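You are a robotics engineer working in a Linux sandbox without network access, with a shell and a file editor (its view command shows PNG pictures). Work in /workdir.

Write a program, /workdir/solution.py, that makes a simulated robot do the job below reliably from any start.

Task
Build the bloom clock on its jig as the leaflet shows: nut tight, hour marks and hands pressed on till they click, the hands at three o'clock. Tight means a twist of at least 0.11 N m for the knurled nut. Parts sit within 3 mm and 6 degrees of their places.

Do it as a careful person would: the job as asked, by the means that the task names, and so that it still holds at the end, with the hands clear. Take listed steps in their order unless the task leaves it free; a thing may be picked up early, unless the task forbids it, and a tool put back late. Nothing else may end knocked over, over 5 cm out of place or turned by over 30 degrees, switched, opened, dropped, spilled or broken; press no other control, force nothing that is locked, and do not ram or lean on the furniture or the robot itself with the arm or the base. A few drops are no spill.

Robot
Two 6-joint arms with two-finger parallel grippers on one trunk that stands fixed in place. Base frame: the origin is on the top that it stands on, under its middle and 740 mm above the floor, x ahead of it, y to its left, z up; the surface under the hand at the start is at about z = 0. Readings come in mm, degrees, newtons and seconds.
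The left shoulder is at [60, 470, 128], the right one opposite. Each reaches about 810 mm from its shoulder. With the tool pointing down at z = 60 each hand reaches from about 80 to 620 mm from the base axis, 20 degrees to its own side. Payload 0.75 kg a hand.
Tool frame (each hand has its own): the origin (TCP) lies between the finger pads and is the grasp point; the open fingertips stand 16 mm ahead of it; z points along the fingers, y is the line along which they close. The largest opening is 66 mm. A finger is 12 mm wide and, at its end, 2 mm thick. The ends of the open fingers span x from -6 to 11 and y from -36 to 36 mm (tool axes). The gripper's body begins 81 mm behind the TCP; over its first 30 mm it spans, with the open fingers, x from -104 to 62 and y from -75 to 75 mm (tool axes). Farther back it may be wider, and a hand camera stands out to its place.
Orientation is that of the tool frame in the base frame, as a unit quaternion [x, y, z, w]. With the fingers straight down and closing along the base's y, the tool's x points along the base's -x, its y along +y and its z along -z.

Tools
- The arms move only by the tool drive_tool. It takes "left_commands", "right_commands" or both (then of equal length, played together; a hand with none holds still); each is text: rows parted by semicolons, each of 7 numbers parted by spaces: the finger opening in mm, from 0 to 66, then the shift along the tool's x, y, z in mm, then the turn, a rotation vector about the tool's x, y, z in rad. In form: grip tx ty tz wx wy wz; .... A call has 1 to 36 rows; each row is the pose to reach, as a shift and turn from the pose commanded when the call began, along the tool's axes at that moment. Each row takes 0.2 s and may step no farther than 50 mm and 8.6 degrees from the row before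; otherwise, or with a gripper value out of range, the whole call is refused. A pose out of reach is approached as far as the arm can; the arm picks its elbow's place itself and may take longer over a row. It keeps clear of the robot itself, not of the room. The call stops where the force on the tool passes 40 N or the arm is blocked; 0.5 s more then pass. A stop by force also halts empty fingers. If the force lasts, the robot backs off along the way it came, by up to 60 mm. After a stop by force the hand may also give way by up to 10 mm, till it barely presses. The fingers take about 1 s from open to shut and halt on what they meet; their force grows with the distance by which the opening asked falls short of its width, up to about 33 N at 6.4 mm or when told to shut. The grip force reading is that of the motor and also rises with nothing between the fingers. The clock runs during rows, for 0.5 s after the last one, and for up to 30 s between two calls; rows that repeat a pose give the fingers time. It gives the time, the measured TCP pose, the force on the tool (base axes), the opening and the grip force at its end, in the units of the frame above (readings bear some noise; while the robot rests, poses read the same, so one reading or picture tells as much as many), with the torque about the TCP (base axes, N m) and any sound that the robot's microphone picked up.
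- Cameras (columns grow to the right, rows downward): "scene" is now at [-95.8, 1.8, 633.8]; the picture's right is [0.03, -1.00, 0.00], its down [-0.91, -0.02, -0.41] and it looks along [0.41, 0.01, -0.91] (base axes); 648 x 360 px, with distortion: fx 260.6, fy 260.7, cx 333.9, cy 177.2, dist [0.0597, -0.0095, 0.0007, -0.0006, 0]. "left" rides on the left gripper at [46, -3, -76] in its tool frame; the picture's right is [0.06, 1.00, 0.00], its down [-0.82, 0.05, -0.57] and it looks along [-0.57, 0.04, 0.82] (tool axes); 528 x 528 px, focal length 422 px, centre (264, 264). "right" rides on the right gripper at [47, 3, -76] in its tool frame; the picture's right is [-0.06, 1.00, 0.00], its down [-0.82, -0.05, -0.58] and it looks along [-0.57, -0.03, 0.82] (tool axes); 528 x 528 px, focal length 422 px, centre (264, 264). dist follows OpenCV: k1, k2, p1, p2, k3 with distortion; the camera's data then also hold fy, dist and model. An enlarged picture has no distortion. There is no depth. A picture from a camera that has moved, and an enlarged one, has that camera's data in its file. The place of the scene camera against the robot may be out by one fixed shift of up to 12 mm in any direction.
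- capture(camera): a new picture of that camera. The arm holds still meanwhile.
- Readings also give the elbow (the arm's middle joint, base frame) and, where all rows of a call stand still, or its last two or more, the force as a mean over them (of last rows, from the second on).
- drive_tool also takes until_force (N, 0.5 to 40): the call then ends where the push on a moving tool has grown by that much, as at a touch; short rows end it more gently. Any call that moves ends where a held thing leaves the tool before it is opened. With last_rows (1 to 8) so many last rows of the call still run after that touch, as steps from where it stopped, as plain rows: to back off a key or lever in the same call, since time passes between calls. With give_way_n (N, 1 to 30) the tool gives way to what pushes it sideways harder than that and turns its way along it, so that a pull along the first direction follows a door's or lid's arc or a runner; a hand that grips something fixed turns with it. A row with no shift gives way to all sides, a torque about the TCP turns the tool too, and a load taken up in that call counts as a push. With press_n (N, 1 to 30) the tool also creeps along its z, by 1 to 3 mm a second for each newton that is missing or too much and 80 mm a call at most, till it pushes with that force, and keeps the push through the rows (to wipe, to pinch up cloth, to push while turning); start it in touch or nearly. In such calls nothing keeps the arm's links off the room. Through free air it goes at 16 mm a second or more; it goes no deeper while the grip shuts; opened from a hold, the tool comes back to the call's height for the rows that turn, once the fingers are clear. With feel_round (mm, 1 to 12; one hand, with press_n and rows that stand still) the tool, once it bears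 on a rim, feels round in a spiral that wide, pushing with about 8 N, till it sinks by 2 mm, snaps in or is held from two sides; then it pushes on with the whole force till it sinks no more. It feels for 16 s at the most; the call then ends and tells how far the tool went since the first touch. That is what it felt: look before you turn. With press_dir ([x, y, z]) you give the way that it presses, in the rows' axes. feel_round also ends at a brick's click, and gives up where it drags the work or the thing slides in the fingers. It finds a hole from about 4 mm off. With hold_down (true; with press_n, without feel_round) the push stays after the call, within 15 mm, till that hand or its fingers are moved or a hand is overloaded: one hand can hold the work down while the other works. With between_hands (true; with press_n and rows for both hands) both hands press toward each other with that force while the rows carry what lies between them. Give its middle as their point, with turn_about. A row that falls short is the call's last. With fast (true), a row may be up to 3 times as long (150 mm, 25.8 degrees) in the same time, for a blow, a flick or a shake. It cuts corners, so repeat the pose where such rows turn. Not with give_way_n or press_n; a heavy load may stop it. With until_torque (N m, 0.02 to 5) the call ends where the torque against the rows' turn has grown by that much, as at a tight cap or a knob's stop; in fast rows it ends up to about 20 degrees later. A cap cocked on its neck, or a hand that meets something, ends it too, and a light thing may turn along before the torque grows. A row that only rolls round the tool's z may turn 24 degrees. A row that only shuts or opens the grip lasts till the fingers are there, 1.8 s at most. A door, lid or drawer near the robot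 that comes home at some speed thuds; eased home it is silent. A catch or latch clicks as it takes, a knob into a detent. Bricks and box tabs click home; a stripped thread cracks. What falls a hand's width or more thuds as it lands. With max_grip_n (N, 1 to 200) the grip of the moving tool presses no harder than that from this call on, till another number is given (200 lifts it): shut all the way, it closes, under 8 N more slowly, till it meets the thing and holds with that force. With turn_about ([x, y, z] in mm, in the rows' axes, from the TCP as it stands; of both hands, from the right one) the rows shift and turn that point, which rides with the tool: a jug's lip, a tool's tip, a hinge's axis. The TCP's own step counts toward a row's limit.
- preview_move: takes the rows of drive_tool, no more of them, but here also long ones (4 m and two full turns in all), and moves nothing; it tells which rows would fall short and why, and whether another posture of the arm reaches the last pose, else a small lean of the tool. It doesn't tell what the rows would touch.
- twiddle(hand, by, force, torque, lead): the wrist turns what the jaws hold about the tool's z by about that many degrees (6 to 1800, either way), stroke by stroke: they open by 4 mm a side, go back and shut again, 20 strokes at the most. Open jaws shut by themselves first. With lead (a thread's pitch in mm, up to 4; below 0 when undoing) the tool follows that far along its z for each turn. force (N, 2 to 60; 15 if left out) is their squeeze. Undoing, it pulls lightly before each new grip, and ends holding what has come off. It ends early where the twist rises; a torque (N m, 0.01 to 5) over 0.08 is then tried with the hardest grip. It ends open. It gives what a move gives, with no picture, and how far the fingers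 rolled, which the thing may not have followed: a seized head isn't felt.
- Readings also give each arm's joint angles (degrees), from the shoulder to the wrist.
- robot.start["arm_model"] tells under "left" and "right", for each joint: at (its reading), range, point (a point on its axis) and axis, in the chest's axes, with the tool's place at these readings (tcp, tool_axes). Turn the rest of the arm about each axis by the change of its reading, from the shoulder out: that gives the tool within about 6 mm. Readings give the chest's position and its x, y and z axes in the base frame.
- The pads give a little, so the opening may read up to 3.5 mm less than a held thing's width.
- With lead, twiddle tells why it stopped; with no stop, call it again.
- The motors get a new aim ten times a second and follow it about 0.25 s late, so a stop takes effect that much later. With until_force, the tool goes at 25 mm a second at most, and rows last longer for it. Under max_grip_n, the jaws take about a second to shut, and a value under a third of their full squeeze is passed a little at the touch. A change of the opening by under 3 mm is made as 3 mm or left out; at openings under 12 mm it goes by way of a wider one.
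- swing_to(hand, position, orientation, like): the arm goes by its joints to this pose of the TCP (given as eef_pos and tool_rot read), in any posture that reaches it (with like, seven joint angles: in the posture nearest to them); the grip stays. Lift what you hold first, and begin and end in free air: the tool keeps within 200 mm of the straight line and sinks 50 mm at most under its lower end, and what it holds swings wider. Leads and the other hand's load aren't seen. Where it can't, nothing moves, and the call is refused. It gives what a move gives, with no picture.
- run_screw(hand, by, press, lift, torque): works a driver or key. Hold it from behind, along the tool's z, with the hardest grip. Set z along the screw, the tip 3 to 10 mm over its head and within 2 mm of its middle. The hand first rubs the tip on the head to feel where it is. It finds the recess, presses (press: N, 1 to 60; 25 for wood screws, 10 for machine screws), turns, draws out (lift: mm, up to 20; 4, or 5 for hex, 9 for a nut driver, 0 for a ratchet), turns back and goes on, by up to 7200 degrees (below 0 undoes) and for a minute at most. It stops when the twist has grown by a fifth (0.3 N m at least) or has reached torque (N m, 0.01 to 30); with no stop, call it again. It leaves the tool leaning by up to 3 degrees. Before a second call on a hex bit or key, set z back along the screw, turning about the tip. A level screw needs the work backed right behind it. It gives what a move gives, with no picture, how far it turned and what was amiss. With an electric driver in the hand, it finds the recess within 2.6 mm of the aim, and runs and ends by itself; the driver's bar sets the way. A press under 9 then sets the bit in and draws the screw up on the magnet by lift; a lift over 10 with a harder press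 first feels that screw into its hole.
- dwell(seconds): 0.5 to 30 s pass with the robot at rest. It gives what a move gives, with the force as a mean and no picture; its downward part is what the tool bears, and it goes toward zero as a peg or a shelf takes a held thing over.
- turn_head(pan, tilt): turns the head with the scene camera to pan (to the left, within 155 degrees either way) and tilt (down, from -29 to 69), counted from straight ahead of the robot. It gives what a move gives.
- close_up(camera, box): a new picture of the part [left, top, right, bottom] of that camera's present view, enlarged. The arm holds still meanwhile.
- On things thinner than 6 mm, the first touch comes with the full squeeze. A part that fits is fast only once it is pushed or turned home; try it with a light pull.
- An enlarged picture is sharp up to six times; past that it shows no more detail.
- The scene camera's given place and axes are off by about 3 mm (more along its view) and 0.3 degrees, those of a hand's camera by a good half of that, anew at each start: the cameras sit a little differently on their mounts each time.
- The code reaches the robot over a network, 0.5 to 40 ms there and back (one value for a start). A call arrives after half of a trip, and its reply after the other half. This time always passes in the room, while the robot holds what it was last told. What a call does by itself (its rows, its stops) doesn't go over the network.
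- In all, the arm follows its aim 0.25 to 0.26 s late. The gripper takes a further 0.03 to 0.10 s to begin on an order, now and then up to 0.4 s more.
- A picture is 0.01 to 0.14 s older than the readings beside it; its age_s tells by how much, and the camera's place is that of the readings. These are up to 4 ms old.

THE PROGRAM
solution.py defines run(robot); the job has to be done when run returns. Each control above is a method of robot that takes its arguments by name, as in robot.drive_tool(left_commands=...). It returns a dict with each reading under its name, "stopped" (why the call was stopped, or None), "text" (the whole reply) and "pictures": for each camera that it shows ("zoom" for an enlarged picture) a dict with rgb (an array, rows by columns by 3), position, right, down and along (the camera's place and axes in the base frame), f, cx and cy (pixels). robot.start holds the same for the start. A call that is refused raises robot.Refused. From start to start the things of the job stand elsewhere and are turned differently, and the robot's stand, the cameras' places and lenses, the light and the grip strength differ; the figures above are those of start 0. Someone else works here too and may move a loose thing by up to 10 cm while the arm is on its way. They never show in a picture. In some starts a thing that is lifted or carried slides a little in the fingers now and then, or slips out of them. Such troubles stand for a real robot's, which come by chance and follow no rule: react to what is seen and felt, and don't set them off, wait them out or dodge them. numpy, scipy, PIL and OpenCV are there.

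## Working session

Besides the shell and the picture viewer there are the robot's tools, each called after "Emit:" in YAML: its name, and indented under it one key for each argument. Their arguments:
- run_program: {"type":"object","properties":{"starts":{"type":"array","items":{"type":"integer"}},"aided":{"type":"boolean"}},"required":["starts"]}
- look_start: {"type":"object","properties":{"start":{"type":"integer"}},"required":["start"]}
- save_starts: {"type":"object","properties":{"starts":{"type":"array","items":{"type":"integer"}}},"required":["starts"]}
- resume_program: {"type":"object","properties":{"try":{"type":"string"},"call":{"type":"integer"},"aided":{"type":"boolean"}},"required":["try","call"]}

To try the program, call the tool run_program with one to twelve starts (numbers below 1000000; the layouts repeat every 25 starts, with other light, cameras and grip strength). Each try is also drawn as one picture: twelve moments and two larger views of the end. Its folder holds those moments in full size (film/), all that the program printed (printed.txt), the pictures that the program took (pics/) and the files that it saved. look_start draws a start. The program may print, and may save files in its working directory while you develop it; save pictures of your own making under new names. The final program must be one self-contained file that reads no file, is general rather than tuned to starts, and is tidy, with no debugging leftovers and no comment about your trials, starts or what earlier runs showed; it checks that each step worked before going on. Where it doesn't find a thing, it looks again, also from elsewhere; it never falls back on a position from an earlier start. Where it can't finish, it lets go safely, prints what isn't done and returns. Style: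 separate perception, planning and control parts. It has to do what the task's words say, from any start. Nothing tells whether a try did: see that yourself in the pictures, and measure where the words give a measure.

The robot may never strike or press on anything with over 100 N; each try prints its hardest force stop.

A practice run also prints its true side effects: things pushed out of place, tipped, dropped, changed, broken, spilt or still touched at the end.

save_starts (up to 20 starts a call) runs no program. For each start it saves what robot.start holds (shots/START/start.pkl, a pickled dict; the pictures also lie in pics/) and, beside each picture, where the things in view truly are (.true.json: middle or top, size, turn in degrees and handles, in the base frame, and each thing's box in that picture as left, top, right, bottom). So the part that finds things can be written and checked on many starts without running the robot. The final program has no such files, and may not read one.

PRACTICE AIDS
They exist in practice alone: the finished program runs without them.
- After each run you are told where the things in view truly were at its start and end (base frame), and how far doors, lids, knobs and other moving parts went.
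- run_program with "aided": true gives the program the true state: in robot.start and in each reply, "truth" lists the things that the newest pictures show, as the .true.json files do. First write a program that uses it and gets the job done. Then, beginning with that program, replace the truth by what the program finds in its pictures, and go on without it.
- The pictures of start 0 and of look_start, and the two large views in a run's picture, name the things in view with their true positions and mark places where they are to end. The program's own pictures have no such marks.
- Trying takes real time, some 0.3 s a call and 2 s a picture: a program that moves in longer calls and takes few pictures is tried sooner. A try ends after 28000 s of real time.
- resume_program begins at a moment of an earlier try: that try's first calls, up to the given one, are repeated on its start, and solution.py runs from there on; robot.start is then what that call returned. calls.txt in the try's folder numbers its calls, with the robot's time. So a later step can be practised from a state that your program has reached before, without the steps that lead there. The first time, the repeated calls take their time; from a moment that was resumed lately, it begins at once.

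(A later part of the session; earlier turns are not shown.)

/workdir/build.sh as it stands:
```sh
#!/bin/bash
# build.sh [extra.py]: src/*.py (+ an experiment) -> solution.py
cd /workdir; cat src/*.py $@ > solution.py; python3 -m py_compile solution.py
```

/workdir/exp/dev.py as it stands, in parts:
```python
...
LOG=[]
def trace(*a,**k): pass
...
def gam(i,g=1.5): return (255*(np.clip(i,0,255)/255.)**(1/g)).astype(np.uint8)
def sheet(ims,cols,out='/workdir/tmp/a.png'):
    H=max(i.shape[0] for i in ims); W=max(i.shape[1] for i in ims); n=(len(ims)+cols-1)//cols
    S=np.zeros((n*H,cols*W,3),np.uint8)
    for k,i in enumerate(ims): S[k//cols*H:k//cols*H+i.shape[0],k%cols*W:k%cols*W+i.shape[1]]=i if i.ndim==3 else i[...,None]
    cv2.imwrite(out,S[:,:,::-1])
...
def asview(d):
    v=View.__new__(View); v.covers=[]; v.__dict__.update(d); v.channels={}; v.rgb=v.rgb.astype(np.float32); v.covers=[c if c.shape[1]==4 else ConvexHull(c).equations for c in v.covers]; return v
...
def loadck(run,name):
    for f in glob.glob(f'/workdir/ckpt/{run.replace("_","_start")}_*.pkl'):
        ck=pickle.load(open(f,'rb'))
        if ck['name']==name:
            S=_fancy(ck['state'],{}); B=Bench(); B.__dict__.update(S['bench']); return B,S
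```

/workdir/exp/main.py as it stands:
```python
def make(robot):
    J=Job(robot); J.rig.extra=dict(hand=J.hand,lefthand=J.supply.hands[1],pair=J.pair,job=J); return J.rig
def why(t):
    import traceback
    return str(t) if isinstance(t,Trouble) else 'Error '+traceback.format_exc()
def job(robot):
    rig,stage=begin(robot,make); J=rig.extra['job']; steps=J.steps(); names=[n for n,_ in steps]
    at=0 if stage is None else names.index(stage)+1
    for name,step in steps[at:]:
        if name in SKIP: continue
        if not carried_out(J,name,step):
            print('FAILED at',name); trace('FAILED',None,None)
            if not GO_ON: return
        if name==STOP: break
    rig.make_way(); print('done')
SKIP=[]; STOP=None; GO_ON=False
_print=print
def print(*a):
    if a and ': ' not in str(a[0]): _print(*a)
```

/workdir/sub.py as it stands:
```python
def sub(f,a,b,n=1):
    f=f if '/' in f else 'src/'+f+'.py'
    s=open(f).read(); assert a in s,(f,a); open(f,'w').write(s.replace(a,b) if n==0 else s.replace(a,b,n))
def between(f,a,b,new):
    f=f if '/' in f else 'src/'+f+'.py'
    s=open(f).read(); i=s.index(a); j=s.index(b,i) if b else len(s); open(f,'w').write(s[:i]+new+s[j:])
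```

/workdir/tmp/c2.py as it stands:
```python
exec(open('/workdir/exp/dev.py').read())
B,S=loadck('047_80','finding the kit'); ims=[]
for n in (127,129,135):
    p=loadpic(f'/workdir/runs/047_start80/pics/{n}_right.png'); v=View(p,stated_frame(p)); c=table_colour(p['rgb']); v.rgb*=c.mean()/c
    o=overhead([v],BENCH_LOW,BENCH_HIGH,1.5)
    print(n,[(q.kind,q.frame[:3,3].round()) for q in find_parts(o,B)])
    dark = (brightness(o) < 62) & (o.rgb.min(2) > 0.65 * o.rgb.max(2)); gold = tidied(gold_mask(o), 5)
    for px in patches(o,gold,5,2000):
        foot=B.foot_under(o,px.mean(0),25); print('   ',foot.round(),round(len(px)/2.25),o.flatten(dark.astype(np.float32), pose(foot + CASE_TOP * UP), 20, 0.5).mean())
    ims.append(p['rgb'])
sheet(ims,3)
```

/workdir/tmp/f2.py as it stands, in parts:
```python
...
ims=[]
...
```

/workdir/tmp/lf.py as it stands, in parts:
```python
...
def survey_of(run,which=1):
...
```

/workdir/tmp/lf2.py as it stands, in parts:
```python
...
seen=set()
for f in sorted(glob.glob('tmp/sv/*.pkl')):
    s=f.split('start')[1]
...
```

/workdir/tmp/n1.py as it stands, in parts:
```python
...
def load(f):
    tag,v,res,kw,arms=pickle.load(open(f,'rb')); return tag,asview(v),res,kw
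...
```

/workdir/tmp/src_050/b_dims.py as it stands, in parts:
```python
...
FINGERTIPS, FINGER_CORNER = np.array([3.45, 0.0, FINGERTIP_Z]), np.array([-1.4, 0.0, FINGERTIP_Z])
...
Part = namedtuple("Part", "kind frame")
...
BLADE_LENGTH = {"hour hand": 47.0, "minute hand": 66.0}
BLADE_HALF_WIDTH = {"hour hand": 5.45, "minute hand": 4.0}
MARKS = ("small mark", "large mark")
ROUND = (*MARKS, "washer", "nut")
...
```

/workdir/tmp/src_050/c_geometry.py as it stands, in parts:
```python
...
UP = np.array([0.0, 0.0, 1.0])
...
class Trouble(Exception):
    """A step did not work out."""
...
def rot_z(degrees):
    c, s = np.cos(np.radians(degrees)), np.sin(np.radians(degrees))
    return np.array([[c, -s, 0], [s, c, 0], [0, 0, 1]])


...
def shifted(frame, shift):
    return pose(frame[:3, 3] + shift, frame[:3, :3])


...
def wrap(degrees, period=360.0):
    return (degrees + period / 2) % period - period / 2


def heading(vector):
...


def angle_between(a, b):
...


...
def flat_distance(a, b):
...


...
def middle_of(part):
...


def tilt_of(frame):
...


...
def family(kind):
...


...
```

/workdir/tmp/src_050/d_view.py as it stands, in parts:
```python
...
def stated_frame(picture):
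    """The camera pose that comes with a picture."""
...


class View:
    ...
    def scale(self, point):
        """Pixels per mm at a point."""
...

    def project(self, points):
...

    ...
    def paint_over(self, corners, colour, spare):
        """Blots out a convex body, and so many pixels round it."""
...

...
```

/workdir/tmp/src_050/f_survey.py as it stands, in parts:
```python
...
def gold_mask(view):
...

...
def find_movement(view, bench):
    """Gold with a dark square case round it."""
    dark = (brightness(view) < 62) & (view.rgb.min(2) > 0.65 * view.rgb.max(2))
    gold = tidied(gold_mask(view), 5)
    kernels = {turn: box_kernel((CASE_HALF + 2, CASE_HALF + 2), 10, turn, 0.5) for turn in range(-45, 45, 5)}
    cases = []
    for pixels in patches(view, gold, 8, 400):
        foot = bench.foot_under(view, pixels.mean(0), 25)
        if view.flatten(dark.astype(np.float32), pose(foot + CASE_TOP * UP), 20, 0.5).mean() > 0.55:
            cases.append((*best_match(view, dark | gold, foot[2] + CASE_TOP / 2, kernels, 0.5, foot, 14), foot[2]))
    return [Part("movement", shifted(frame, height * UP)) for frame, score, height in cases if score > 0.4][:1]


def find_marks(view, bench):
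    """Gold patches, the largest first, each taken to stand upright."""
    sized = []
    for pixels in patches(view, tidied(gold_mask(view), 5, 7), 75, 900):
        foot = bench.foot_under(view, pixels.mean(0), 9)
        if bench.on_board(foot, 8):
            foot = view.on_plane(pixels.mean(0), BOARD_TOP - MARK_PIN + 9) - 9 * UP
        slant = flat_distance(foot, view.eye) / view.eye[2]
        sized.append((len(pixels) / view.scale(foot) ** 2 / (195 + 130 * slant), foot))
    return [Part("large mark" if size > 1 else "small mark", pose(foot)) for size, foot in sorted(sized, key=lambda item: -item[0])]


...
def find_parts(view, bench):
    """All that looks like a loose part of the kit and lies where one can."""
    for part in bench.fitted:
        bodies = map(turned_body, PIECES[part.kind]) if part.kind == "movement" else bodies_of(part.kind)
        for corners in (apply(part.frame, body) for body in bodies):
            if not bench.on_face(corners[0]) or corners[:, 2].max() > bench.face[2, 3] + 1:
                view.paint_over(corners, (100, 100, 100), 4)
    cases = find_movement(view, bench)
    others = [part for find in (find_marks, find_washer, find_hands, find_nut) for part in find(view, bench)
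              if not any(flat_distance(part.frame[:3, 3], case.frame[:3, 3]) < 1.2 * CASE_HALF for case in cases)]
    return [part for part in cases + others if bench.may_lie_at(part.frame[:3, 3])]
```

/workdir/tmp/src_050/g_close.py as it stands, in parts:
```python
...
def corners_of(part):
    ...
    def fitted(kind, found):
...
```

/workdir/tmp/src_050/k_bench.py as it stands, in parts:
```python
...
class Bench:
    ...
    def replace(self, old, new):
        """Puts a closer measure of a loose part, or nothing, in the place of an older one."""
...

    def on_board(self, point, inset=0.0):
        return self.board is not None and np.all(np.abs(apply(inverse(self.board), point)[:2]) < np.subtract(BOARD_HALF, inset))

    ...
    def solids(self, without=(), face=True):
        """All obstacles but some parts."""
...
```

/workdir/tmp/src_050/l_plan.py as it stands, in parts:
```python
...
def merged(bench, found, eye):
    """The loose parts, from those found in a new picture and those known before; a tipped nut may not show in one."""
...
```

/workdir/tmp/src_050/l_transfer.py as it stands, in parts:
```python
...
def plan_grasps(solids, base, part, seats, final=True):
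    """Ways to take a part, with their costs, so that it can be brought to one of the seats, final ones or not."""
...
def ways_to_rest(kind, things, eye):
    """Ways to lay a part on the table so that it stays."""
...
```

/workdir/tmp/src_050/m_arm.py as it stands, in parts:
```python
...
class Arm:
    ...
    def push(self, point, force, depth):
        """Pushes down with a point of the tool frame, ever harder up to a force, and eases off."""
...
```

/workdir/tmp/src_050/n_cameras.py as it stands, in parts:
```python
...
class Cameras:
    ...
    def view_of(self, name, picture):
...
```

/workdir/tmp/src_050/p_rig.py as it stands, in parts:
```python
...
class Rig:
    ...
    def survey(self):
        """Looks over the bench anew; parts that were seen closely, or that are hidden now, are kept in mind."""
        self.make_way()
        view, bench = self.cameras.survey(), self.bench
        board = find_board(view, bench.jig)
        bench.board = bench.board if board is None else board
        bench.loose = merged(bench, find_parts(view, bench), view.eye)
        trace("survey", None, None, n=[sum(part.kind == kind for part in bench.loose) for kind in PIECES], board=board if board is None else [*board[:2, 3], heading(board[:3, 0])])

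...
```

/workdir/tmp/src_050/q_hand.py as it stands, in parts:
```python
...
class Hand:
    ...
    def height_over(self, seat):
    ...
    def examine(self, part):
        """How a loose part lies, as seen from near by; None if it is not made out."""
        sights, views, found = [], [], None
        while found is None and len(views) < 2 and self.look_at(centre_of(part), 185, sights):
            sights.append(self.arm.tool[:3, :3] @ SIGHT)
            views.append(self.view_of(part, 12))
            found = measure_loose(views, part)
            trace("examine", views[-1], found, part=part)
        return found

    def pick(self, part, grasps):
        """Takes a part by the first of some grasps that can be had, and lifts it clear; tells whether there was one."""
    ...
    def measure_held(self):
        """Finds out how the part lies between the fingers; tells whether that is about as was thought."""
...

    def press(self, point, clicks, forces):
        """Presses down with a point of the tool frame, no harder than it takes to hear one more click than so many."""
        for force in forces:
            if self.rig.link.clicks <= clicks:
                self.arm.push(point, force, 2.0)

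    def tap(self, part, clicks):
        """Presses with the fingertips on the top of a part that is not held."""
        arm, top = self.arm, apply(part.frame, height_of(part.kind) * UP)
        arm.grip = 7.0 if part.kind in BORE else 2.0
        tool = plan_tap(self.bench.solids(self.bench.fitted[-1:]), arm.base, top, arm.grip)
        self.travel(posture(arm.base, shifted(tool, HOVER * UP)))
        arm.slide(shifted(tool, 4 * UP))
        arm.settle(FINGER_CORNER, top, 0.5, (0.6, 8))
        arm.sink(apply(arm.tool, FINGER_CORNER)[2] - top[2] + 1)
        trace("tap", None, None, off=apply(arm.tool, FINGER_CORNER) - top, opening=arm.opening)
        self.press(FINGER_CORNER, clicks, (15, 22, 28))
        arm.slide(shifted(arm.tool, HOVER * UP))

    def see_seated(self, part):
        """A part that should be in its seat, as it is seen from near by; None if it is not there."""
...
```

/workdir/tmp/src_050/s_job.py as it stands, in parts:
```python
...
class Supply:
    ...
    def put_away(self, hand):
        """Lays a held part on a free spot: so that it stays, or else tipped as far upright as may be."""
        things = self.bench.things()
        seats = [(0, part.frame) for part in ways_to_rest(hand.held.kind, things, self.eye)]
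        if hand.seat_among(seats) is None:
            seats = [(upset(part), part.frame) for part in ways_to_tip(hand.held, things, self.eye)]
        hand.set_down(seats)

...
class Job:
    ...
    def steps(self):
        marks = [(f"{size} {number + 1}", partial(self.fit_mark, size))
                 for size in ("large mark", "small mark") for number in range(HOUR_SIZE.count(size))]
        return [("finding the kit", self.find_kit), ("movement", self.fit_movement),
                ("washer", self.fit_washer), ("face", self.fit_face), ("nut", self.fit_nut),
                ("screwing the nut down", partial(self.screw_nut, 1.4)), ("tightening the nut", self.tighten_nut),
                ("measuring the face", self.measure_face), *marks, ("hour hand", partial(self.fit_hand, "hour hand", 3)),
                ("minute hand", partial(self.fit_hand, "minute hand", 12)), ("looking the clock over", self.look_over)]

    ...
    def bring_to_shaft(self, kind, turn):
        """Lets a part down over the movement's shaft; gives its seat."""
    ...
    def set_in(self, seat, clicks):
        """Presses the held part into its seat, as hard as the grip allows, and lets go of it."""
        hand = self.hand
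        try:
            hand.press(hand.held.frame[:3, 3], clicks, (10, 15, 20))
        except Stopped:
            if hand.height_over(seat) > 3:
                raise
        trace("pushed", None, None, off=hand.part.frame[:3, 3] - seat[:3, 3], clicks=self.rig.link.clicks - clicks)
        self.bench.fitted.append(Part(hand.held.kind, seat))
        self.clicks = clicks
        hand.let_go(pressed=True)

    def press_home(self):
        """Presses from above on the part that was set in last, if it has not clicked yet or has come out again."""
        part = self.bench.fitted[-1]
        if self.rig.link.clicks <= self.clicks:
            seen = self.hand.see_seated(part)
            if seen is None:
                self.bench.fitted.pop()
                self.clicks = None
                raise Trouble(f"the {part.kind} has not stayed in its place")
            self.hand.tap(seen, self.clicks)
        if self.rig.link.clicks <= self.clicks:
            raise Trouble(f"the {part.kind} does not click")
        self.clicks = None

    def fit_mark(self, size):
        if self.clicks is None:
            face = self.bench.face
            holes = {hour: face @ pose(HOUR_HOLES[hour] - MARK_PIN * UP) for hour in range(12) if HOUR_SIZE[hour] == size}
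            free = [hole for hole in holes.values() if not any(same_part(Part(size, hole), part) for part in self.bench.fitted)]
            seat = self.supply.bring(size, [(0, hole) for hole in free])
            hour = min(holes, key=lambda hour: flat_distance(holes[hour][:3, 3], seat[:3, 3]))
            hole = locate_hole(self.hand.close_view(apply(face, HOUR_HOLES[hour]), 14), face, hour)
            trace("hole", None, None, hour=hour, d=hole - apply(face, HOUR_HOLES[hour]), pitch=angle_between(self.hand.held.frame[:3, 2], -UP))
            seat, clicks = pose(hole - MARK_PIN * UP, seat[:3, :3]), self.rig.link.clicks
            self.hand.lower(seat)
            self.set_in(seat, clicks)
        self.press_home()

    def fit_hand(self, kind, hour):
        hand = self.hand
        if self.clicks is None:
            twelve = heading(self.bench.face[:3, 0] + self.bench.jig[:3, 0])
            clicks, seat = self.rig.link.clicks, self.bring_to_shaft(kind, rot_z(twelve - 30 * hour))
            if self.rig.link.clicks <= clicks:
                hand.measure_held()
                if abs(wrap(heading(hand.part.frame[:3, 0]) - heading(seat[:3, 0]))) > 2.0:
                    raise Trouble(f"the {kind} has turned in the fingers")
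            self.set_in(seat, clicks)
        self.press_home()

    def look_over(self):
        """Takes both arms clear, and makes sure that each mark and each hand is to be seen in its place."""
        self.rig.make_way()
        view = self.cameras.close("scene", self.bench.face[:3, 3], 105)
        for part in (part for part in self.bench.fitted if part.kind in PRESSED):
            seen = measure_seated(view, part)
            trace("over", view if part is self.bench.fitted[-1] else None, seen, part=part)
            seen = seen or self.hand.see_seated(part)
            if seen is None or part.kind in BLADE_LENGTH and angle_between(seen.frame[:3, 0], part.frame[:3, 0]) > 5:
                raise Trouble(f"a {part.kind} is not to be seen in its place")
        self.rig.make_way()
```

```bash
cd /workdir; cat src/l_plan.py; cat tmp/lf.py | head -40
```

```text
# ======================================================================================
# Planning: postures, ways and looks
# ======================================================================================

# About where a hand's camera is in the tool frame, and the way from there to the fingertips.
EYE = np.mean(list(CAMERA_PLACE.values()), 0)
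SIGHT = unit(np.array([-43.0, 0.0, 89.0]))


def elbow_room(base, joints):
    """How much farther the back of the elbow may go toward the wall."""
    return apply(base, rot_z(joints[0]) @ rot_y(joints[1]) @ (UPPER_ARM * UP))[1] - ELBOW_LEAST_Y


def posture(base, tool):
    """Joint angles for a tool pose, if they lie within the ranges that are used."""
    joints = joints_for(base, tool)
    usable = joints is not None and np.all((joints > JOINT_LOW) & (joints < JOINT_HIGH)) and elbow_room(base, joints) > 0
    return joints if usable else None


def strain(joints):
    """How awkward a posture is."""
    return max(0, 75 - joints[2]) / 8 + (joints[3] / 60) ** 2 + max(0, 45 - joints[4]) / 12 + (joints[5] / 110) ** 2


def by_cost(options, extra):
    """Of (cost, option) pairs, those that are possible, in the order of their cost once extra(option) is added."""
    queue = [(cost, index, False, option) for index, (cost, option) in enumerate(options)]
    heapify(queue)
    while queue and queue[0][0] < np.inf:
        cost, index, whole, option = heappop(queue)
        if whole:
            yield cost, option
        else:
            heappush(queue, (cost + extra(option), index, True, option))


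def cheapest(options):
    return next(options, (np.inf, None))


def park_posture(base):
    """Where an arm waits, out of the scene camera's way."""
    return posture(base, pose(base[:3, 3] * [1, 0.8, 0] + [240, 0, 300], TOOL_DOWN))


def raised(base, joints, height):
    """A posture lifted till the TCP is at least this high, and drawn in or out as far as that needs."""
    tool = tool_pose(base, joints)
    inward = -rot_z(joints[0])[:, 0]
    for pull in sorted(range(-200, 200, 20), key=abs):
        result = posture(base, shifted(tool, max(0, height - tool[2, 3]) * UP + pull * inward))
        if result is not None:
            return result
    return joints


def leg_size(base, start, end):
    """How far the TCP goes and how far the tool turns between two postures, at the quickest rate on the way."""
    tools = [tool_pose(base, joints) for joints in np.linspace(start, end, 5)]
    steps = [inverse(before) @ after for before, after in zip(tools, tools[1:])]
    return (4 * max(np.linalg.norm(step[:3, 3]) for step in steps),
            4 * max(turn_size(step) for step in steps))


def gentle_shares(strides):
    """The share of a way that is done after each row, if it is so many full strides long and begins and ends gently."""
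    count = int(strides) + 3
    paces = np.minimum(np.minimum(np.arange(count) + 1, count - np.arange(count)), 3)
    return np.cumsum(paces) / paces.sum()


def plan_slide(base, start, goal, stride):
    """Postures, one for each row, that take the tool straight from one pose to another."""
    step = inverse(start) @ goal
    strides = max(np.linalg.norm(step[:3, 3]) / stride, turn_size(step) / 5)
    postures = [joints_for(base, blend(start, goal, share)) for share in gentle_shares(strides)]
    if any(joints is None for joints in postures):
        raise Trouble("a pose is out of reach")
    return postures


def fewest_joints(rates, miss, enough):
    """A change of one or two of the finer joints that makes up for a miss, given how each joint moves the point."""
    best = (np.inf, None)
    for chosen in ([], [0], [4], [3], [0, 4], [3, 4], [0, 3]):
        change = np.zeros(6)
        if chosen:
            change[chosen] = np.linalg.lstsq(rates[chosen].T, miss, rcond=None)[0]
        left = np.linalg.norm(miss - change @ rates)
        effort = np.abs(change) @ np.linalg.norm(rates, axis=1) / max(np.linalg.norm(miss), 1e-3)
        best = min(best, (100 * max(0, left - enough) + len(chosen) + effort + 0.4 * (3 in chosen), change), key=lambda pair: pair[0])
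    return best[1]


def grow_way(free, start, goal, between):
    """A free way, found by growing trees from both its ends toward each other and toward random postures."""
    chance, trees = np.random.default_rng(), [[[start]], [[goal]]]

    def grown(tree, aim):
        branch = min(tree, key=lambda branch: np.linalg.norm(branch[-1] - aim))
        for joints in np.linspace(branch[-1], aim, int(np.linalg.norm(aim - branch[-1]) / 10) + 2)[1:]:
            if not free(branch[-1], joints):
                break
            branch = branch + [joints]
            tree.append(branch)
        return branch

    for turn in range(400):
        aim = chance.dirichlet(np.full(3, 0.3)) @ [start, goal, between] + chance.normal(0, [8, 12, 12, 15, 15, 15])
        one = grown(trees[turn % 2], np.clip(aim, JOINT_LOW, JOINT_HIGH))
        other = grown(trees[1 - turn % 2], one[-1])
        if np.allclose(one[-1], other[-1]):
            return other + one[::-1] if turn % 2 else one + other[::-1]
    raise NoWay("there is no free way")


def plan_way(solids, base, start, goal, opening, held=None, keep=25.0):
    """Postures between which an arm can go straight, as low as it keeps clear. The ends may lie nearer to things."""
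    ends = [(tool_pose(base, joints)[:3, 3], clearance(solids, base, joints, opening, held, keep)) for joints in (start, goal)]
    least_room = min(elbow_room(base, start), 0) - 3

    def free(before, after, growth=0.08):
        length, turn = leg_size(base, before, after)
        for joints in np.linspace(before, after, int(length / 15 + turn / 8) + 2):
            place = tool_pose(base, joints)[:3, 3]
            need = min(keep, *(gap - 1 + growth * np.linalg.norm(place - end) for end, gap in ends))
            if elbow_room(base, joints) < least_room or clearance(solids, base, joints, opening, held, keep) < need:
                return False
        return True

    def drawn_back(joints, distance):
        result = posture(base, backed(tool_pose(base, joints), distance))
        return joints if result is None else result

    for growth, (first, last) in product((0.15, 0.03), product((0, 45), repeat=2)):
        out, back = drawn_back(start, first), drawn_back(goal, last)
        for middle, height in product(([], [park_posture(base)]), (0, 60, 100, 130, 170, 230, 300)):
            way = [start, out, raised(base, out, height), *middle, raised(base, back, height), back, goal]
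            way = way[:1] + [after for before, after in zip(way, way[1:]) if np.abs(after - before).max() > 1e-3]
            if all(free(before, after, growth) for before, after in zip(way, way[1:])):
                return way[1:]
    way, kept = grow_way(free, start, goal, park_posture(base)), [0]
    while kept[-1] < len(way) - 1:
        here = kept[-1]
        kept.append(next((index for index in range(len(way) - 1, here + 1, -1) if free(way[here], way[index])), here + 1))
    return [way[index] for index in kept[1:]]


def looking(target, distance, turn):
    """The tool pose with this turn whose camera has a point in line with the fingertips."""
    return pose(target - turn @ (EYE + distance * SIGHT), turn)


def in_sight(solids, eye, point, radius):
    """Whether a ball round a point can be seen, but for what is right next to it."""
    span = np.linalg.norm(eye - point)
    steps = np.arange(2 * radius + 6, span, 4.0)
    line = point + steps[:, None] * (eye - point) / span
    return all(np.all(solid.distance(line) > radius * (1 - steps / span)) for solid in solids)


def merged(bench, found, eye):
    """The loose parts, from those found in a new picture and those known before; a tipped nut may not show in one."""
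    solids, parts = bench.solids(bench.loose), list(found)
    for old in bench.loose:
        near = [new for new in parts if same_part(new, old)]
        hidden = not in_sight(solids, eye, middle_of(old) + 3 * UP, 0) or not in_sight(solids, eye + [0, 0, -40], middle_of(old), 0)
        if near and bench.is_examined(old) or hidden or old.kind == "nut" and tilt_of(old.frame) > 15:
            parts = [new for new in parts if not any(new is other for other in near)] + [old]
    return parts


def plan_looks(solids, base, target, distance, opening, avoid=(), best_pitch=0):
    """Tool poses, with their costs, from which the hand's camera sees a point, from other sides than those to be avoided."""
    def hindrance(tool):
        free = in_sight(solids, apply(tool, EYE), target, 8) and clearance(solids, base, posture(base, tool), opening) > 15
        return 0 if free else np.inf

    options = []
    for yaw, pitch in product(range(-165, 181, 15), (0, -15, 15, -30, 30)):
        tool = looking(target, distance, tool_turn(yaw, pitch))
        joints = posture(base, tool)
        if joints is not None and all(angle_between(tool[:3, :3] @ SIGHT, sight) > 20 for sight in avoid):
            options.append((strain(joints) + abs(pitch - best_pitch) / 20, tool))
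    return by_cost(options, hindrance)


def plan_face_looks(solids, base, face, count, keep):
    """Postures from which a hand's camera sees the face, as unlike each other as may be; an easy one comes first."""
    options, outward = [], heading(face[:3, 3] - base[:3, 3])
    for distance, bearing, slant, roll in product((230, 330, 450, 600), (-50, -20, 0, 20, 50),
                                                  (10, 30, 45, 57), (-100, -45, 0, 45, 100)):
        turn = tool_turn(outward + bearing + roll)
        turn = swing_onto(turn @ SIGHT, rot_z(outward + bearing) @ rot_y(-slant) @ -UP) @ turn
        joints = posture(base, looking(face[:3, 3], distance, turn))
        if joints is not None and joints[1] > -25 and clearance(solids, base, joints, WIDE_OPEN, None, keep + 1) > keep:
            options.append((strain(joints) + abs(distance - 330) / 50 + slant / 30, joints))
    chosen = [joints for _, joints in sorted(options, key=lambda option: option[0])[:1]]
    while 0 < len(chosen) < min(count, len(options)):
        chosen.append(max((joints for _, joints in options),
                          key=lambda joints: min(np.linalg.norm((joints - other) * [2, 2, 2, 1, 1.5, 0.6]) for other in chosen)))
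    return chosen[:1] + sorted(chosen[1:], key=lambda joints: joints[5])
exec(open('/workdir/exp/dev.py').read())
def survey_of(run,which=1):
    d=f'/workdir/runs/{run}/pics'; fs=sorted(glob.glob(d+'/*.png'),key=lambda f:int(os.path.basename(f).split('_')[0]))
    cast=table_colour(loadpic(d+'/000_scene.png')['rgb'])
    def V(f):
        p=loadpic(f); v=View(p,stated_frame(p)); v.rgb*=cast.mean()/cast; return v
    num=lambda f:int(os.path.basename(f).split('_')[0]); found=0
    for i,f in enumerate(fs):
        if f.endswith('scene.png'):
            j=i+1
            while j<len(fs) and fs[j].endswith('zoom.png') and num(fs[j])==num(fs[j-1])+1: j+=1
            if j-i>9:
                if found==which:
                    whole=V(f); tiles=[]
                    for g in fs[i+1:j]:
                        tile=V(g)
                        grid = np.stack(np.meshgrid(*(np.arange(4.0, length - 4, 4) for length in tile.size)), -1)
                        same = whole.sample(whole.rgb, whole.project(tile.eye + 500 * tile.ray(grid)))
                        tile.rgb *= np.median(same / np.maximum(tile.sample(tile.rgb, grid), 1)); tiles.append(tile)
                    return overhead(tiles,BENCH_LOW,BENCH_HIGH,1.5)
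                found+=1
if __name__=='__main__':
    os.makedirs('tmp/sv',exist_ok=True)
    for d in sorted(glob.glob('runs/04[3-9]_start*')+glob.glob('runs/038_start*')):
        run=os.path.basename(d); f=f'tmp/sv/{run}.pkl'
        if not os.path.exists(f):
            try: v=survey_of(run)
            except Exception as e: v=None
            if v is None: print(run,'none'); continue
            dd=dict(v.__dict__); dd['rgb']=np.clip(dd['rgb'],0,255).astype(np.uint8); dd['channels']={}; pickle.dump(dd,open(f,'wb'))
        v=asview(pickle.load(open(f,'rb')))
        kernels = {turn: box_kernel((5, LEAFLET_HALF_WIDTH), 12, turn, 0.4, front_only=True) for turn in range(-24, 25)}
        im=np.clip(v.rgb.min(2) - 95, 0, 30)
        fr,sc=best_match(v,im,0,kernels,0.4); J=find_jig(v)
        print(run,fr[:2,3],round(heading(fr[:3,0])),round(sc,1),'jig',J[:2,3],'rel',fr[:2,3]-J[:2,3],flush=True)
```

```bash
cd /workdir; cat > tmp/c4.py <<'E'
src=open('/workdir/tmp/lf.py').read().split("if __name__")[0]; exec(src)
run='050_start68'; n=sum(' survey ' in l for l in open(f'runs/{run}/trace.txt') if int((l.split()+['0'])[0] if l.split()[0].isdigit() else 0)<=214)
B,S=loadck('050_68','small mark 6'); ims=[]
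for k in (n,n+1):
    v=survey_of(run,k); v.frame=v.frame.copy()
    c=v.project(B.face[:3,3]).astype(int); raw=v.rgb.copy()
    ps=find_parts(v,B); print([(p.kind[:2],p.frame[:3,3].round()) for p in ps])
    for im in (raw,v.rgb,255*np.dstack([gold_mask(v)]*3)):
        ims.append(cv2.resize(gam(im[c[1]-190:c[1]+190,c[0]-190:c[0]+190]),(500,500)))
sheet(ims[3:],3)
E
python3 tmp/c4.py; grep -n "def same_part" -A8 src/*.py; grep -n "def family" -A4 src/*.py;  grep -n "def paint_over" -A10 src/*.py
```

```text
[('sm', array([499., -60.,   0.])), ('sm', array([ 365., -131.,   65.])), ('sm', array([291., -56.,  65.])), ('sm', array([365.,  20.,  65.])), ('sm', array([ 340., -159.,    0.])), ('sm', array([ 326., -121.,   65.])), ('sm', array([299., -19.,  65.])), ('sm', array([298., -94.,  65.])), ('sm', array([ 420., -167.,    0.])), ('sm', array([ 400., -122.,   65.])), ('sm', array([ 265., -333.,    0.])), ('sm', array([428., -95.,  65.])), ('mi', array([ 220., -416.,    0.])), ('ho', array([ 174., -359.,    0.]))]
[('sm', array([499., -60.,   0.])), ('sm', array([ 365., -131.,   65.])), ('sm', array([291., -56.,  65.])), ('sm', array([365.,  19.,  65.])), ('sm', array([299., -18.,  65.])), ('sm', array([ 340., -159.,    0.])), ('sm', array([326.,   8.,  65.])), ('sm', array([ 420., -167.,    0.])), ('sm', array([298., -94.,  65.])), ('sm', array([ 326., -122.,   65.])), ('sm', array([ 400., -122.,   65.])), ('sm', array([428., -95.,  65.])), ('mi', array([ 220., -416.,    0.])), ('ho', array([ 174., -359.,    0.]))]
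src/c_geometry.py:128:def same_part(one, other):
src/c_geometry.py-129-    return family(one.kind) == family(other.kind) and flat_distance(middle_of(one), middle_of(other)) < 8
src/c_geometry.py-130-
src/c_geometry.py-131-
src/c_geometry.py-132-def backed(tool, distance):
src/c_geometry.py-133-    return tool @ pose([0, 0, -distance])
src/c_geometry.py-134-
src/c_geometry.py-135-
src/c_geometry.py-136-def blend(start, end, share):
src/c_geometry.py:124:def family(kind):
src/c_geometry.py-125-    return kind.split()[-1]
src/c_geometry.py-126-
src/c_geometry.py-127-
src/c_geometry.py-128-def same_part(one, other):
src/d_view.py:88:    def paint_over(self, corners, colour, spare):
src/d_view.py-89-        """Blots out a convex body, and so many pixels round it."""
src/d_view.py-90-        hull = cv2.convexHull(self.project(corners).astype(np.int32))
src/d_view.py-91-        cv2.fillConvexPoly(self.rgb, hull, colour)
src/d_view.py-92-        cv2.polylines(self.rgb, [hull], True, colour, 2 * spare + 1)
src/d_view.py-93-        self.channels = {}
src/d_view.py-94-
src/d_view.py-95-    def channel(self, *weights):
src/d_view.py-96-        """A weighted sum of red, green and blue."""
src/d_view.py-97-        if weights not in self.channels:
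src/d_view.py-98-            self.channels[weights] = self.rgb @ np.array(weights, np.float32)
```

View /workdir/tmp/a.png

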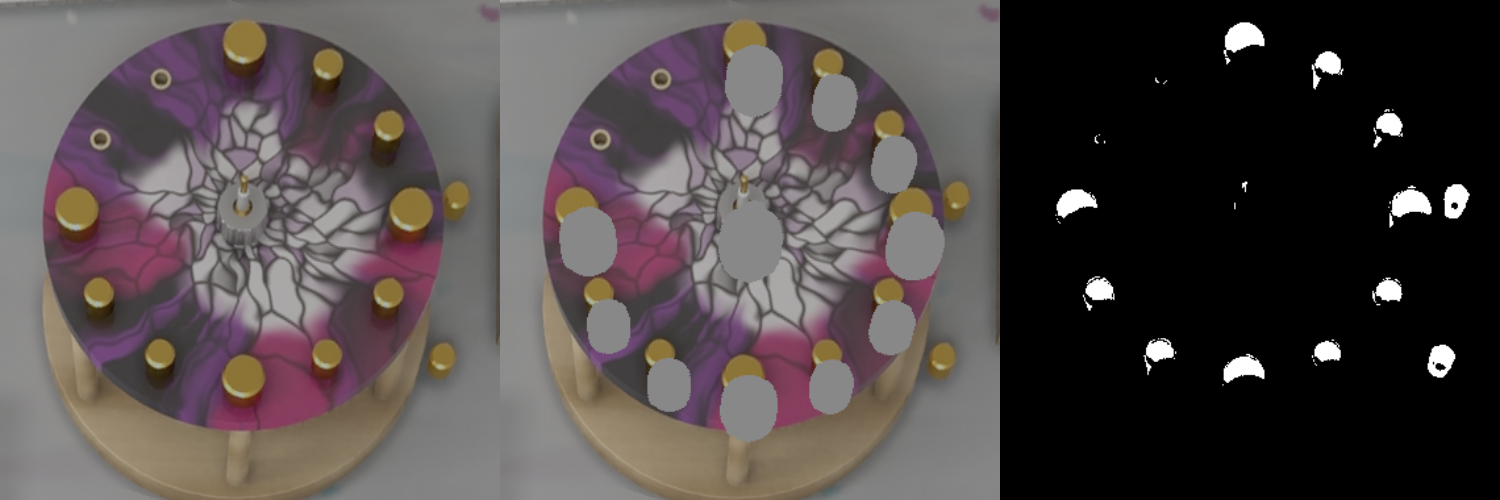

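```bash
cd /workdir; cat > tmp/c4.py <<'E'
src=open('/workdir/tmp/lf.py').read().split("if __name__")[0].replace("stated_frame(p))","stated_frame(p)@MOUNT)"); exec(src)
run='050_start68'; n=sum(' survey ' in l for l in open(f'runs/{run}/trace.txt') if l.split()[0].isdigit() and int(l.split()[0])<=214)
B,S=loadck('050_68','small mark 6'); ims=[]; MOUNT=S['cal']['mounts']['scene']
print([(p.kind[:2],p.frame[:3,3].round()) for p in B.loose])
for k in (n,n+1):
    v=survey_of(run,k); v.frame=v.frame.copy()
    c=v.project(B.face[:3,3]).astype(int); raw=v.rgb.copy()
    ps=find_parts(v,B); print([(p.kind[:2],p.frame[:3,3].round()) for p in ps])
    for im in (raw,v.rgb,255*np.dstack([gold_mask(v)]*3)):
        ims.append(cv2.resize(gam(im[c[1]-190:c[1]+190,c[0]-190:c[0]+190]),(500,500)))
sheet(ims[3:],3)
E
python3 tmp/c4.py; grep " survey " runs/050_start68/trace.txt | cut -c1-50 | sed -n 5,16p
```

```text
[('mi', array([ 210., -413.,    0.])), ('ho', array([ 164., -358.,    0.])), ('sm', array([ 402., -130.,   65.])), ('sm', array([ 404., -167.,    0.])), ('sm', array([ 327., -161.,    0.]))]
[('sm', array([ 404., -167.,    0.])), ('sm', array([ 327., -161.,    0.])), ('sm', array([ 254., -332.,    0.])), ('mi', array([ 210., -413.,    0.])), ('ho', array([ 164., -358.,    0.]))]
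[('sm', array([ 404., -167.,    0.])), ('sm', array([ 327., -161.,    0.])), ('mi', array([ 210., -413.,    0.])), ('ho', array([ 164., -358.,    0.]))]
 91 t=649 survey n=[8. 4. 0. 0. 1. 1. 0.] board=[ 
103 t=690 survey n=[9. 3. 0. 0. 1. 1. 0.] board=[ 
116 t=734 survey n=[9. 2. 0. 0. 1. 1. 0.] board=[ 
128 t=790 survey n=[9. 1. 0. 0. 1. 1. 0.] board=[ 
140 t=845 survey n=[9. 0. 0. 0. 1. 1. 0.] board=[ 
152 t=885 survey n=[8. 0. 0. 0. 1. 1. 0.] board=[ 
164 t=916 survey n=[7. 0. 0. 0. 1. 1. 0.] board=[ 
177 t=961 survey n=[6. 0. 0. 0. 1. 1. 0.] board=[ 
189 t=1013 survey n=[5. 0. 0. 0. 1. 1. 0.] board=[
202 t=1058 survey n=[4. 0. 0. 0. 1. 1. 0.] board=[
214 t=1108 survey n=[3. 0. 0. 0. 1. 1. 0.] board=[
222 t=1149 survey n=[8. 2. 0. 0. 1. 1. 1.] board=[
```

View /workdir/tmp/a.png

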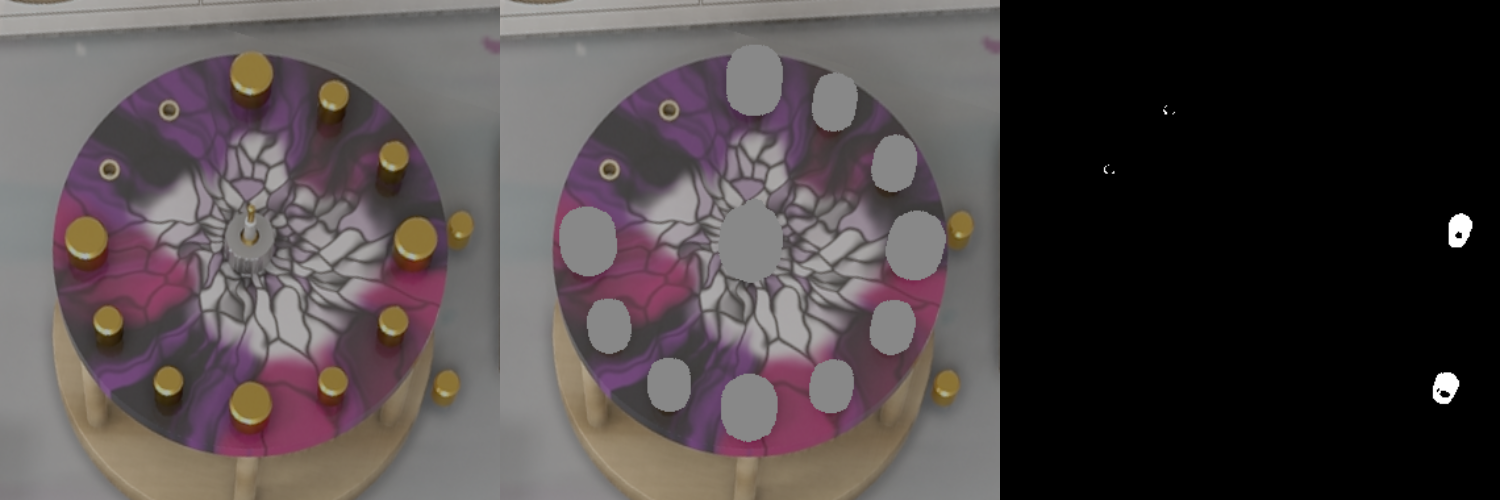

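```bash
cd /workdir; cat > tmp/ed.py <<'E'
from sub import *
sub('k_bench','''    def on_board(self''','''    def lacks(self, kind):
        """Whether the clock still lacks a part of this kind, of whatever size."""
        return sum(family(part.kind) == family(kind) for part in self.fitted) < KIT[family(kind)]

    def is_fitted(self, part):
        return any(part.kind == other.kind and np.linalg.norm(middle_of(part) - middle_of(other)) < 6 for other in self.fitted)

    def on_board(self''')
sub('b_dims','''MARKS = ("small mark"''','''KIT = {"movement": 1, "washer": 1, "nut": 1, "mark": 12, "hand": 2}
MARKS = ("small mark"''')
sub('f_survey','''    cases = find_movement(view, bench)
''','''    cases = find_movement(view, bench) if bench.lacks("movement") else []
''')
sub('f_survey','''    return [Part("movement", shifted(frame, height * UP)) for frame, score, height in cases if score > 0.4][:1]''',
'''    cases.sort(key=lambda case: -case[1])
    LOG[:] = [(frame[:2, 3].round(), round(score, 2), height) for frame, score, height in cases]
    return [Part("movement", shifted(frame, height * UP)) for frame, score, height in cases if score > 0.4][:1]''')
sub('p_rig','''bench.loose = merged(bench, find_parts(view, bench), view.eye)''','''bench.loose = [part for part in merged(bench, find_parts(view, bench), view.eye) if bench.lacks(part.kind)]''')
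sub('q_hand','''        """How a loose part lies, as seen from near by; None if it is not made out."""''','''        """How a loose part lies, as seen from near by; None if it is not made out. What is fitted does not count."""''')
sub('q_hand','''            views.append(self.view_of(part, 12))
            found''','''            views.append(self.view_of(part, 12))
            for mark in (other for other in self.bench.fitted if other.kind in MARKS):
                views[-1].paint_over(corners_of(mark), (100, 100, 100), int(views[-1].scale(mark.frame[:3, 3])))
            found''')
sub('q_hand','''            trace("examine", views[-1], found, part=part)
        return found''','''            trace("examine", views[-1], found, part=part)
        return None if found is None or self.bench.is_fitted(found) else found''')
between('q_hand','    def press(self, point','    def tap(','''    def press_in(self, seat, clicks):
        """Presses the held part down, no harder than it takes to hear one more click than so many.

        A clock hand can't be turned once it has clicked, so it is pressed only while the fingers hold it true.
        """
        kind = self.held.kind
        for force in (10, 15, 20):
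            if self.rig.link.clicks > clicks or kind in BLADE_LENGTH and self.height_over(seat) < -1:
                return
            if kind in BLADE_LENGTH:
                self.measure_held()
                if off_the_hour(self.part, seat) > 2:
                    raise Trouble(f"the {kind} has turned in the fingers")
            self.arm.push(self.held.frame[:3, 3], force, 2.0)

''')
sub('q_hand','''        self.press(FINGER_CORNER, clicks, (15, 22, 28))
''','''        for force in (15, 22, 28):
            if self.rig.link.clicks <= clicks:
                arm.push(FINGER_CORNER, force, 2.0)
''')
sub('c_geometry','''def backed(tool''','''def off_the_hour(part, seat):
    """By how many degrees a clock hand points past the way that its seat does; a round part never does."""
    return abs(wrap(heading(part.frame[:3, 0]) - heading(seat[:3, 0]))) if part.kind in BLADE_LENGTH else 0.0


def backed(tool''')
sub('s_job','hand.press(hand.held.frame[:3, 3], clicks, (10, 15, 20))','hand.press_in(seat, clicks)')
between('s_job','    def press_home(self)','    def fit_mark','''    def press_home(self):
        """Presses from above on the part that was set in last, if it has not clicked yet or has come out again."""
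        hand, part = self.hand, self.bench.fitted[-1]
        if self.rig.link.clicks <= self.clicks:
            seen = hand.see_seated(part)
            if seen is None or off_the_hour(seen, part.frame) > 2.5:
                self.bench.fitted.pop()
                self.clicks = None
                if seen is not None:
                    hand.pick(seen, plan_grasps(self.bench.solids(), hand.arm.base, seen, [(0, part.frame)]))
                raise Trouble(f"the {part.kind} has not stayed in its place")
            hand.tap(seen, self.clicks)
        if self.rig.link.clicks <= self.clicks:
            raise Trouble(f"the {part.kind} does not click")
        self.clicks = None

''')
between('s_job','    def fit_hand(self','    def look_over','''    def fit_hand(self, kind, hour):
        if self.clicks is None:
            twelve, clicks = heading(self.bench.face[:3, 0] + self.bench.jig[:3, 0]), self.rig.link.clicks
            self.set_in(self.bring_to_shaft(kind, rot_z(twelve - 30 * hour)), clicks)
        self.press_home()

''')
sub('s_job','''if seen is None or part.kind in BLADE_LENGTH and angle_between(seen.frame[:3, 0], part.frame[:3, 0]) > 5:''','''if seen is None or off_the_hour(seen, part.frame) > 5:''')
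sub('s_job','''        """Lays a held part on a free spot: so that it stays, or else tipped as far upright as may be."""''','''        """Lays a held part on a free spot: so that it stays, best of all upright, or else tipped as far upright as may be."""''')
sub('s_job','''seats = [(0, part.frame) for part in ways_to_rest(''','''seats = [(tilt_of(part.frame) / 15, part.frame) for part in ways_to_rest(''')
E
python3 tmp/ed.py; cat > tmp/c5.py <<'E'
exec(open('/workdir/exp/dev.py').read())
for f in sorted(glob.glob('tmp/sv/*.pkl')):
    run=os.path.basename(f)[:-4].replace('_start','_')
    try: B,S=loadck(run,'finding the kit')
    except Exception: continue
    v=asview(pickle.load(open(f,'rb'))); find_movement(v,B)
    if len(LOG)!=1: print(run,LOG)
    else: print(LOG[0][1],end=' ')
E
python3 tmp/c5.py 2>&1 | sed 's/np.float[0-9]*//g;s/array//g'; sed -n 60,100p src/d_view.py
```

```text
038_0 [(([ 203., -167.]), 0.76, (0.0)), (([ 203., -167.]), 0.76, (0.0))]
0.83 038_2 [(([422.,  33.]), 0.73, (0.0)), (([422.,  33.]), 0.72, (0.0)), (([422.,  33.]), 0.72, (0.0))]
038_3 [(([ 189., -145.]), 0.78, (0.0)), (([ 189., -145.]), 0.78, (0.0)), (([354.,  87.]), 0.35, (51.00838575424655))]
038_5 [(([ 215., -217.]), 0.77, (0.0)), (([ 214., -216.]), 0.77, (0.0)), (([ 612., -120.]), 0.39, (0.0))]
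038_6 [(([ 187., -359.]), 0.76, (0.0)), (([ 187., -359.]), 0.76, (0.0)), (([446., 114.]), 0.38, (51.0180208179022))]
0.67 0.79 043_0 [(([ 203., -167.]), 0.76, (0.0)), (([ 203., -167.]), 0.76, (0.0))]
043_10 [(([ 190., -256.]), 0.72, (0.0)), (([ 188., -255.]), 0.71, (1.1368683772161603e-13))]
043_11 [(([ 131., -150.]), 0.8, (0.0)), (([ 131., -150.]), 0.8, (0.0)), (([407.,  45.]), 0.39, (51.02251162704806))]
043_12 [(([ 105., -259.]), 0.77, (0.0)), (([ 104., -258.]), 0.77, (0.0)), (([349., 146.]), 0.38, (51.00705761209235))]
043_13 [(([141., -87.]), 0.78, (0.0)), (([142., -88.]), 0.78, (0.0)), (([423.,  69.]), 0.39, (51.00987513185794))]
0.73 043_8 [(([ 150., -189.]), 0.79, (0.0)), (([ 150., -188.]), 0.79, (0.0))]
043_9 [(([143., -64.]), 0.72, (0.0)), (([143., -64.]), 0.72, (0.0))]
0.82 044_15 [(([ 175., -358.]), 0.74, (0.0)), (([ 174., -357.]), 0.73, (0.0)), (([370., 102.]), 0.39, (50.99310065534087))]
0.64 044_17 [(([439.,  15.]), 0.7, (0.0)), (([446.,  14.]), 0.69, (0.0))]
044_18 [(([ 234., -171.]), 0.77, (0.0)), (([ 233., -171.]), 0.76, (0.0)), (([ 607., -127.]), 0.39, (0.0))]
044_19 [(([154., -88.]), 0.81, (-1.1368683772161603e-13)), (([155., -89.]), 0.81, (1.1368683772161603e-13)), (([620., -86.]), 0.38, (0.0))]
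045_3 [(([ 189., -145.]), 0.78, (0.0)), (([ 189., -145.]), 0.78, (0.0)), (([ 624., -248.]), 0.41, (0.0))]
0.67 0.82 046_28 [(([ 185., -145.]), 0.8, (0.0)), (([ 618., -248.]), 0.4, (0.0))]
046_29 [(([444.,  -5.]), 0.63, (0.0)), (([446.,  -5.]), 0.62, (0.0))]
046_30 [(([ 212., -223.]), 0.76, (0.0)), (([ 211., -223.]), 0.76, (0.0)), (([ 607., -127.]), 0.4, (0.0))]
0.78 0.67 046_39 [(([ 170., -160.]), 0.81, (0.0)), (([ 170., -160.]), 0.81, (0.0)), (([ 598., -100.]), 0.4, (0.0))]
0.69 046_41 [(([ 479., -244.]), 0.61, (0.0)), (([583., -91.]), 0.39, (0.0))]
046_42 [(([432.,  15.]), 0.7, (0.0)), (([431.,  16.]), 0.69, (0.0)), (([438.,  15.]), 0.69, (0.0))]
046_43 [(([ 238., -168.]), 0.75, (0.0)), (([ 239., -169.]), 0.75, (0.0)), (([ 613., -122.]), 0.41, (0.0))]
046_44 [(([153., -82.]), 0.8, (0.0)), (([154., -83.]), 0.8, (0.0))]
    def overlaps(self, points, corners):
        """Which points show within the outline of a convex body, before or behind it."""
        hull = cv2.convexHull(self.project(corners).astype(np.float32))[:, 0]
        sides = np.roll(hull, -1, 0) - hull
        return np.all(((self.project(points)[:, None] - hull) * sides[:, ::-1] * [-1, 1]).sum(2) > 0, axis=1)

    def ray(self, pixels):
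        flat = (np.asarray(pixels, float) - self.centre) / self.focal
        return unit(np.concatenate([flat, np.ones_like(flat[..., :1])], -1)) @ self.frame[:3, :3].T

    def on_plane(self, pixels, height):
        ray = self.ray(pixels)
        return self.eye + ray * (height - self.eye[2]) / ray[..., 2:]

    def sample(self, image, pixels, border=cv2.BORDER_REPLICATE):
        """Values of an image at a two-dimensional array of pixels."""
        pixels = np.clip(pixels - 0.5, -1e4, 1e4).astype(np.float32)
        return cv2.remap(image, pixels[..., 0], pixels[..., 1], cv2.INTER_LINEAR, borderMode=border)

    def flatten(self, image, frame, half, per_mm):
        """An image as it lies in the xy plane of a frame: rows along x, columns along y."""
        steps = np.arange(-round(half * per_mm), round(half * per_mm) + 1) / per_mm
        x, y = np.meshgrid(steps, steps, indexing="ij")
        shrink = self.scale(frame[:3, 3]) / per_mm
        if shrink > 1.5:
            image = cv2.GaussianBlur(image, (0, 0), 0.4 * shrink)
        return self.sample(image, self.project(apply(frame, np.stack([x, y, 0 * x], -1))), cv2.BORDER_CONSTANT)

    def paint_over(self, corners, colour, spare):
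        """Blots out a convex body, and so many pixels round it."""
        hull = cv2.convexHull(self.project(corners).astype(np.int32))
        cv2.fillConvexPoly(self.rgb, hull, colour)
        cv2.polylines(self.rgb, [hull], True, colour, 2 * spare + 1)
        self.channels = {}

    def channel(self, *weights):
        """A weighted sum of red, green and blue."""
        if weights not in self.channels:
            self.channels[weights] = self.rgb @ np.array(weights, np.float32)
        return self.channels[weights]
```

```bash
cd /workdir; cat > tmp/ed.py <<'E'
from sub import *
between('f_survey','    cases.sort(key','def find_marks','''    frame, score, height = max(cases, key=lambda case: case[1], default=(None, 0, 0))
    return [Part("movement", shifted(frame, height * UP))] if score > 0.5 else []


''')
sub('q_hand','''            for mark in (other for other in self.bench.fitted if other.kind in MARKS):
                views[-1].paint_over(corners_of(mark), (100, 100, 100), int(views[-1].scale(mark.frame[:3, 3])))
''','''            for other in self.bench.fitted:
                if other.kind in MARKS and flat_distance(middle_of(other), middle_of(part)) < 60:
                    views[-1].paint_over(corners_of(other), (100, 100, 100), int(views[-1].scale(middle_of(other))))
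''')
E
python3 tmp/ed.py; python3 tmp/c2.py | grep "^127"; grep -h "checkpoint small mark [67]" runs/050_start6[68]/trace.txt; ./build.sh exp/trace.py exp/main.py
```

```text
127 [('movement', array([ 117., -200.,    0.])), ('small mark', array([ 160., -140.,    0.])), ('small mark', array([ 163., -311.,    0.])), ('small mark', array([ 238., -155.,    0.])), ('hour hand', array([  30., -282.,    0.])), ('nut', array([ 210., -332.,    0.]))]
== checkpoint small mark 6 call 820 t=1035.8
== checkpoint small mark 7 call 859 t=1082.2
== checkpoint small mark 6 call 879 t=1104.4
```

Emit:
resume_program:
  try: "050_start53"
  call: 1009

```text
start 53: the program ran to its end; ended at 1314 s after 79 calls; force stops 0; side effects: none; picture: runs/051_start53/film.png
truly, at the start (base frame, mm): clock movement middle [188.0, -145.0, 25.0], turned -64.0 degrees; rubber washer middle [403.0, -357.0, 23.0], turned -90.0 degrees; painted clock face middle [311.0, 136.0, 48.0], turned -78.0 degrees; knurled nut middle [170.0, -266.0, 5.0], turned 155.0 degrees; large hour mark middle [484.0, -268.0, 7.0], turned -4.0 degrees; small hour mark middle [367.0, -247.0, 14.0], turned -90.0 degrees; large hour mark middle [439.0, -247.0, 14.0], turned -90.0 degrees; large hour mark middle [485.0, -361.0, 7.0], turned 96.0 degrees; small hour mark middle [403.0, -247.0, 14.0], turned -90.0 degrees; large hour mark middle [439.0, -319.0, 14.0], turned -90.0 degrees; small hour mark middle [403.0, -319.0, 14.0], turned -90.0 degrees; hour hand middle [211.0, -318.0, 4.0], turned -35.0 degrees; minute hand middle [231.0, -512.0, 4.0], turned -26.0 degrees; oak frame strip middle [362.0, 463.0, 11.0], turned -179.0 degrees; oak frame strip middle [358.0, 515.0, 11.0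], turned 0.0 degrees; oak frame strip middle [358.0, 411.0, 11.0], turned -1.0 degrees
truly, at the end (base frame, mm): painted clock face middle [358.0, -60.0, 62.0], turned -89.0 degrees; knurled nut middle [359.0, -60.0, 69.0], turned 134.0 degrees; large hour mark middle [357.0, 14.0, 67.0], turned 72.0 degrees; small hour mark middle [320.0, 4.0, 67.0], turned 80.0 degrees; small hour mark middle [294.0, -98.0, 67.0], turned -59.0 degrees; large hour mark middle [432.0, -59.0, 67.0], turned -30.0 degrees; small hour mark middle [294.0, -24.0, 67.0], turned -179.0 degrees; small hour mark middle [322.0, -125.0, 67.0], turned 169.0 degrees; large hour mark middle [359.0, -134.0, 67.0], turned 126.0 degrees; small hour mark middle [422.0, -23.0, 67.0], turned -123.0 degrees; small hour mark middle [422.0, -97.0, 67.0], turned -60.0 degrees; large hour mark middle [284.0, -61.0, 67.0], turned -45.0 degrees; small hour mark middle [394.0, 4.0, 67.0], turned 0.0 degrees; small hour mark middle [396.0, -124.0, 67.0], turned -76.0 degrees; hour hand middle [359.0, -80.0, 79.0], turned -89.0 degrees; minute hand middle [388.0, -60.0, 87.0], turned -90.0 degrees
resumed /workdir/ckpt/050_start53_1009_1222.4.pkl 1222.4
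done
```

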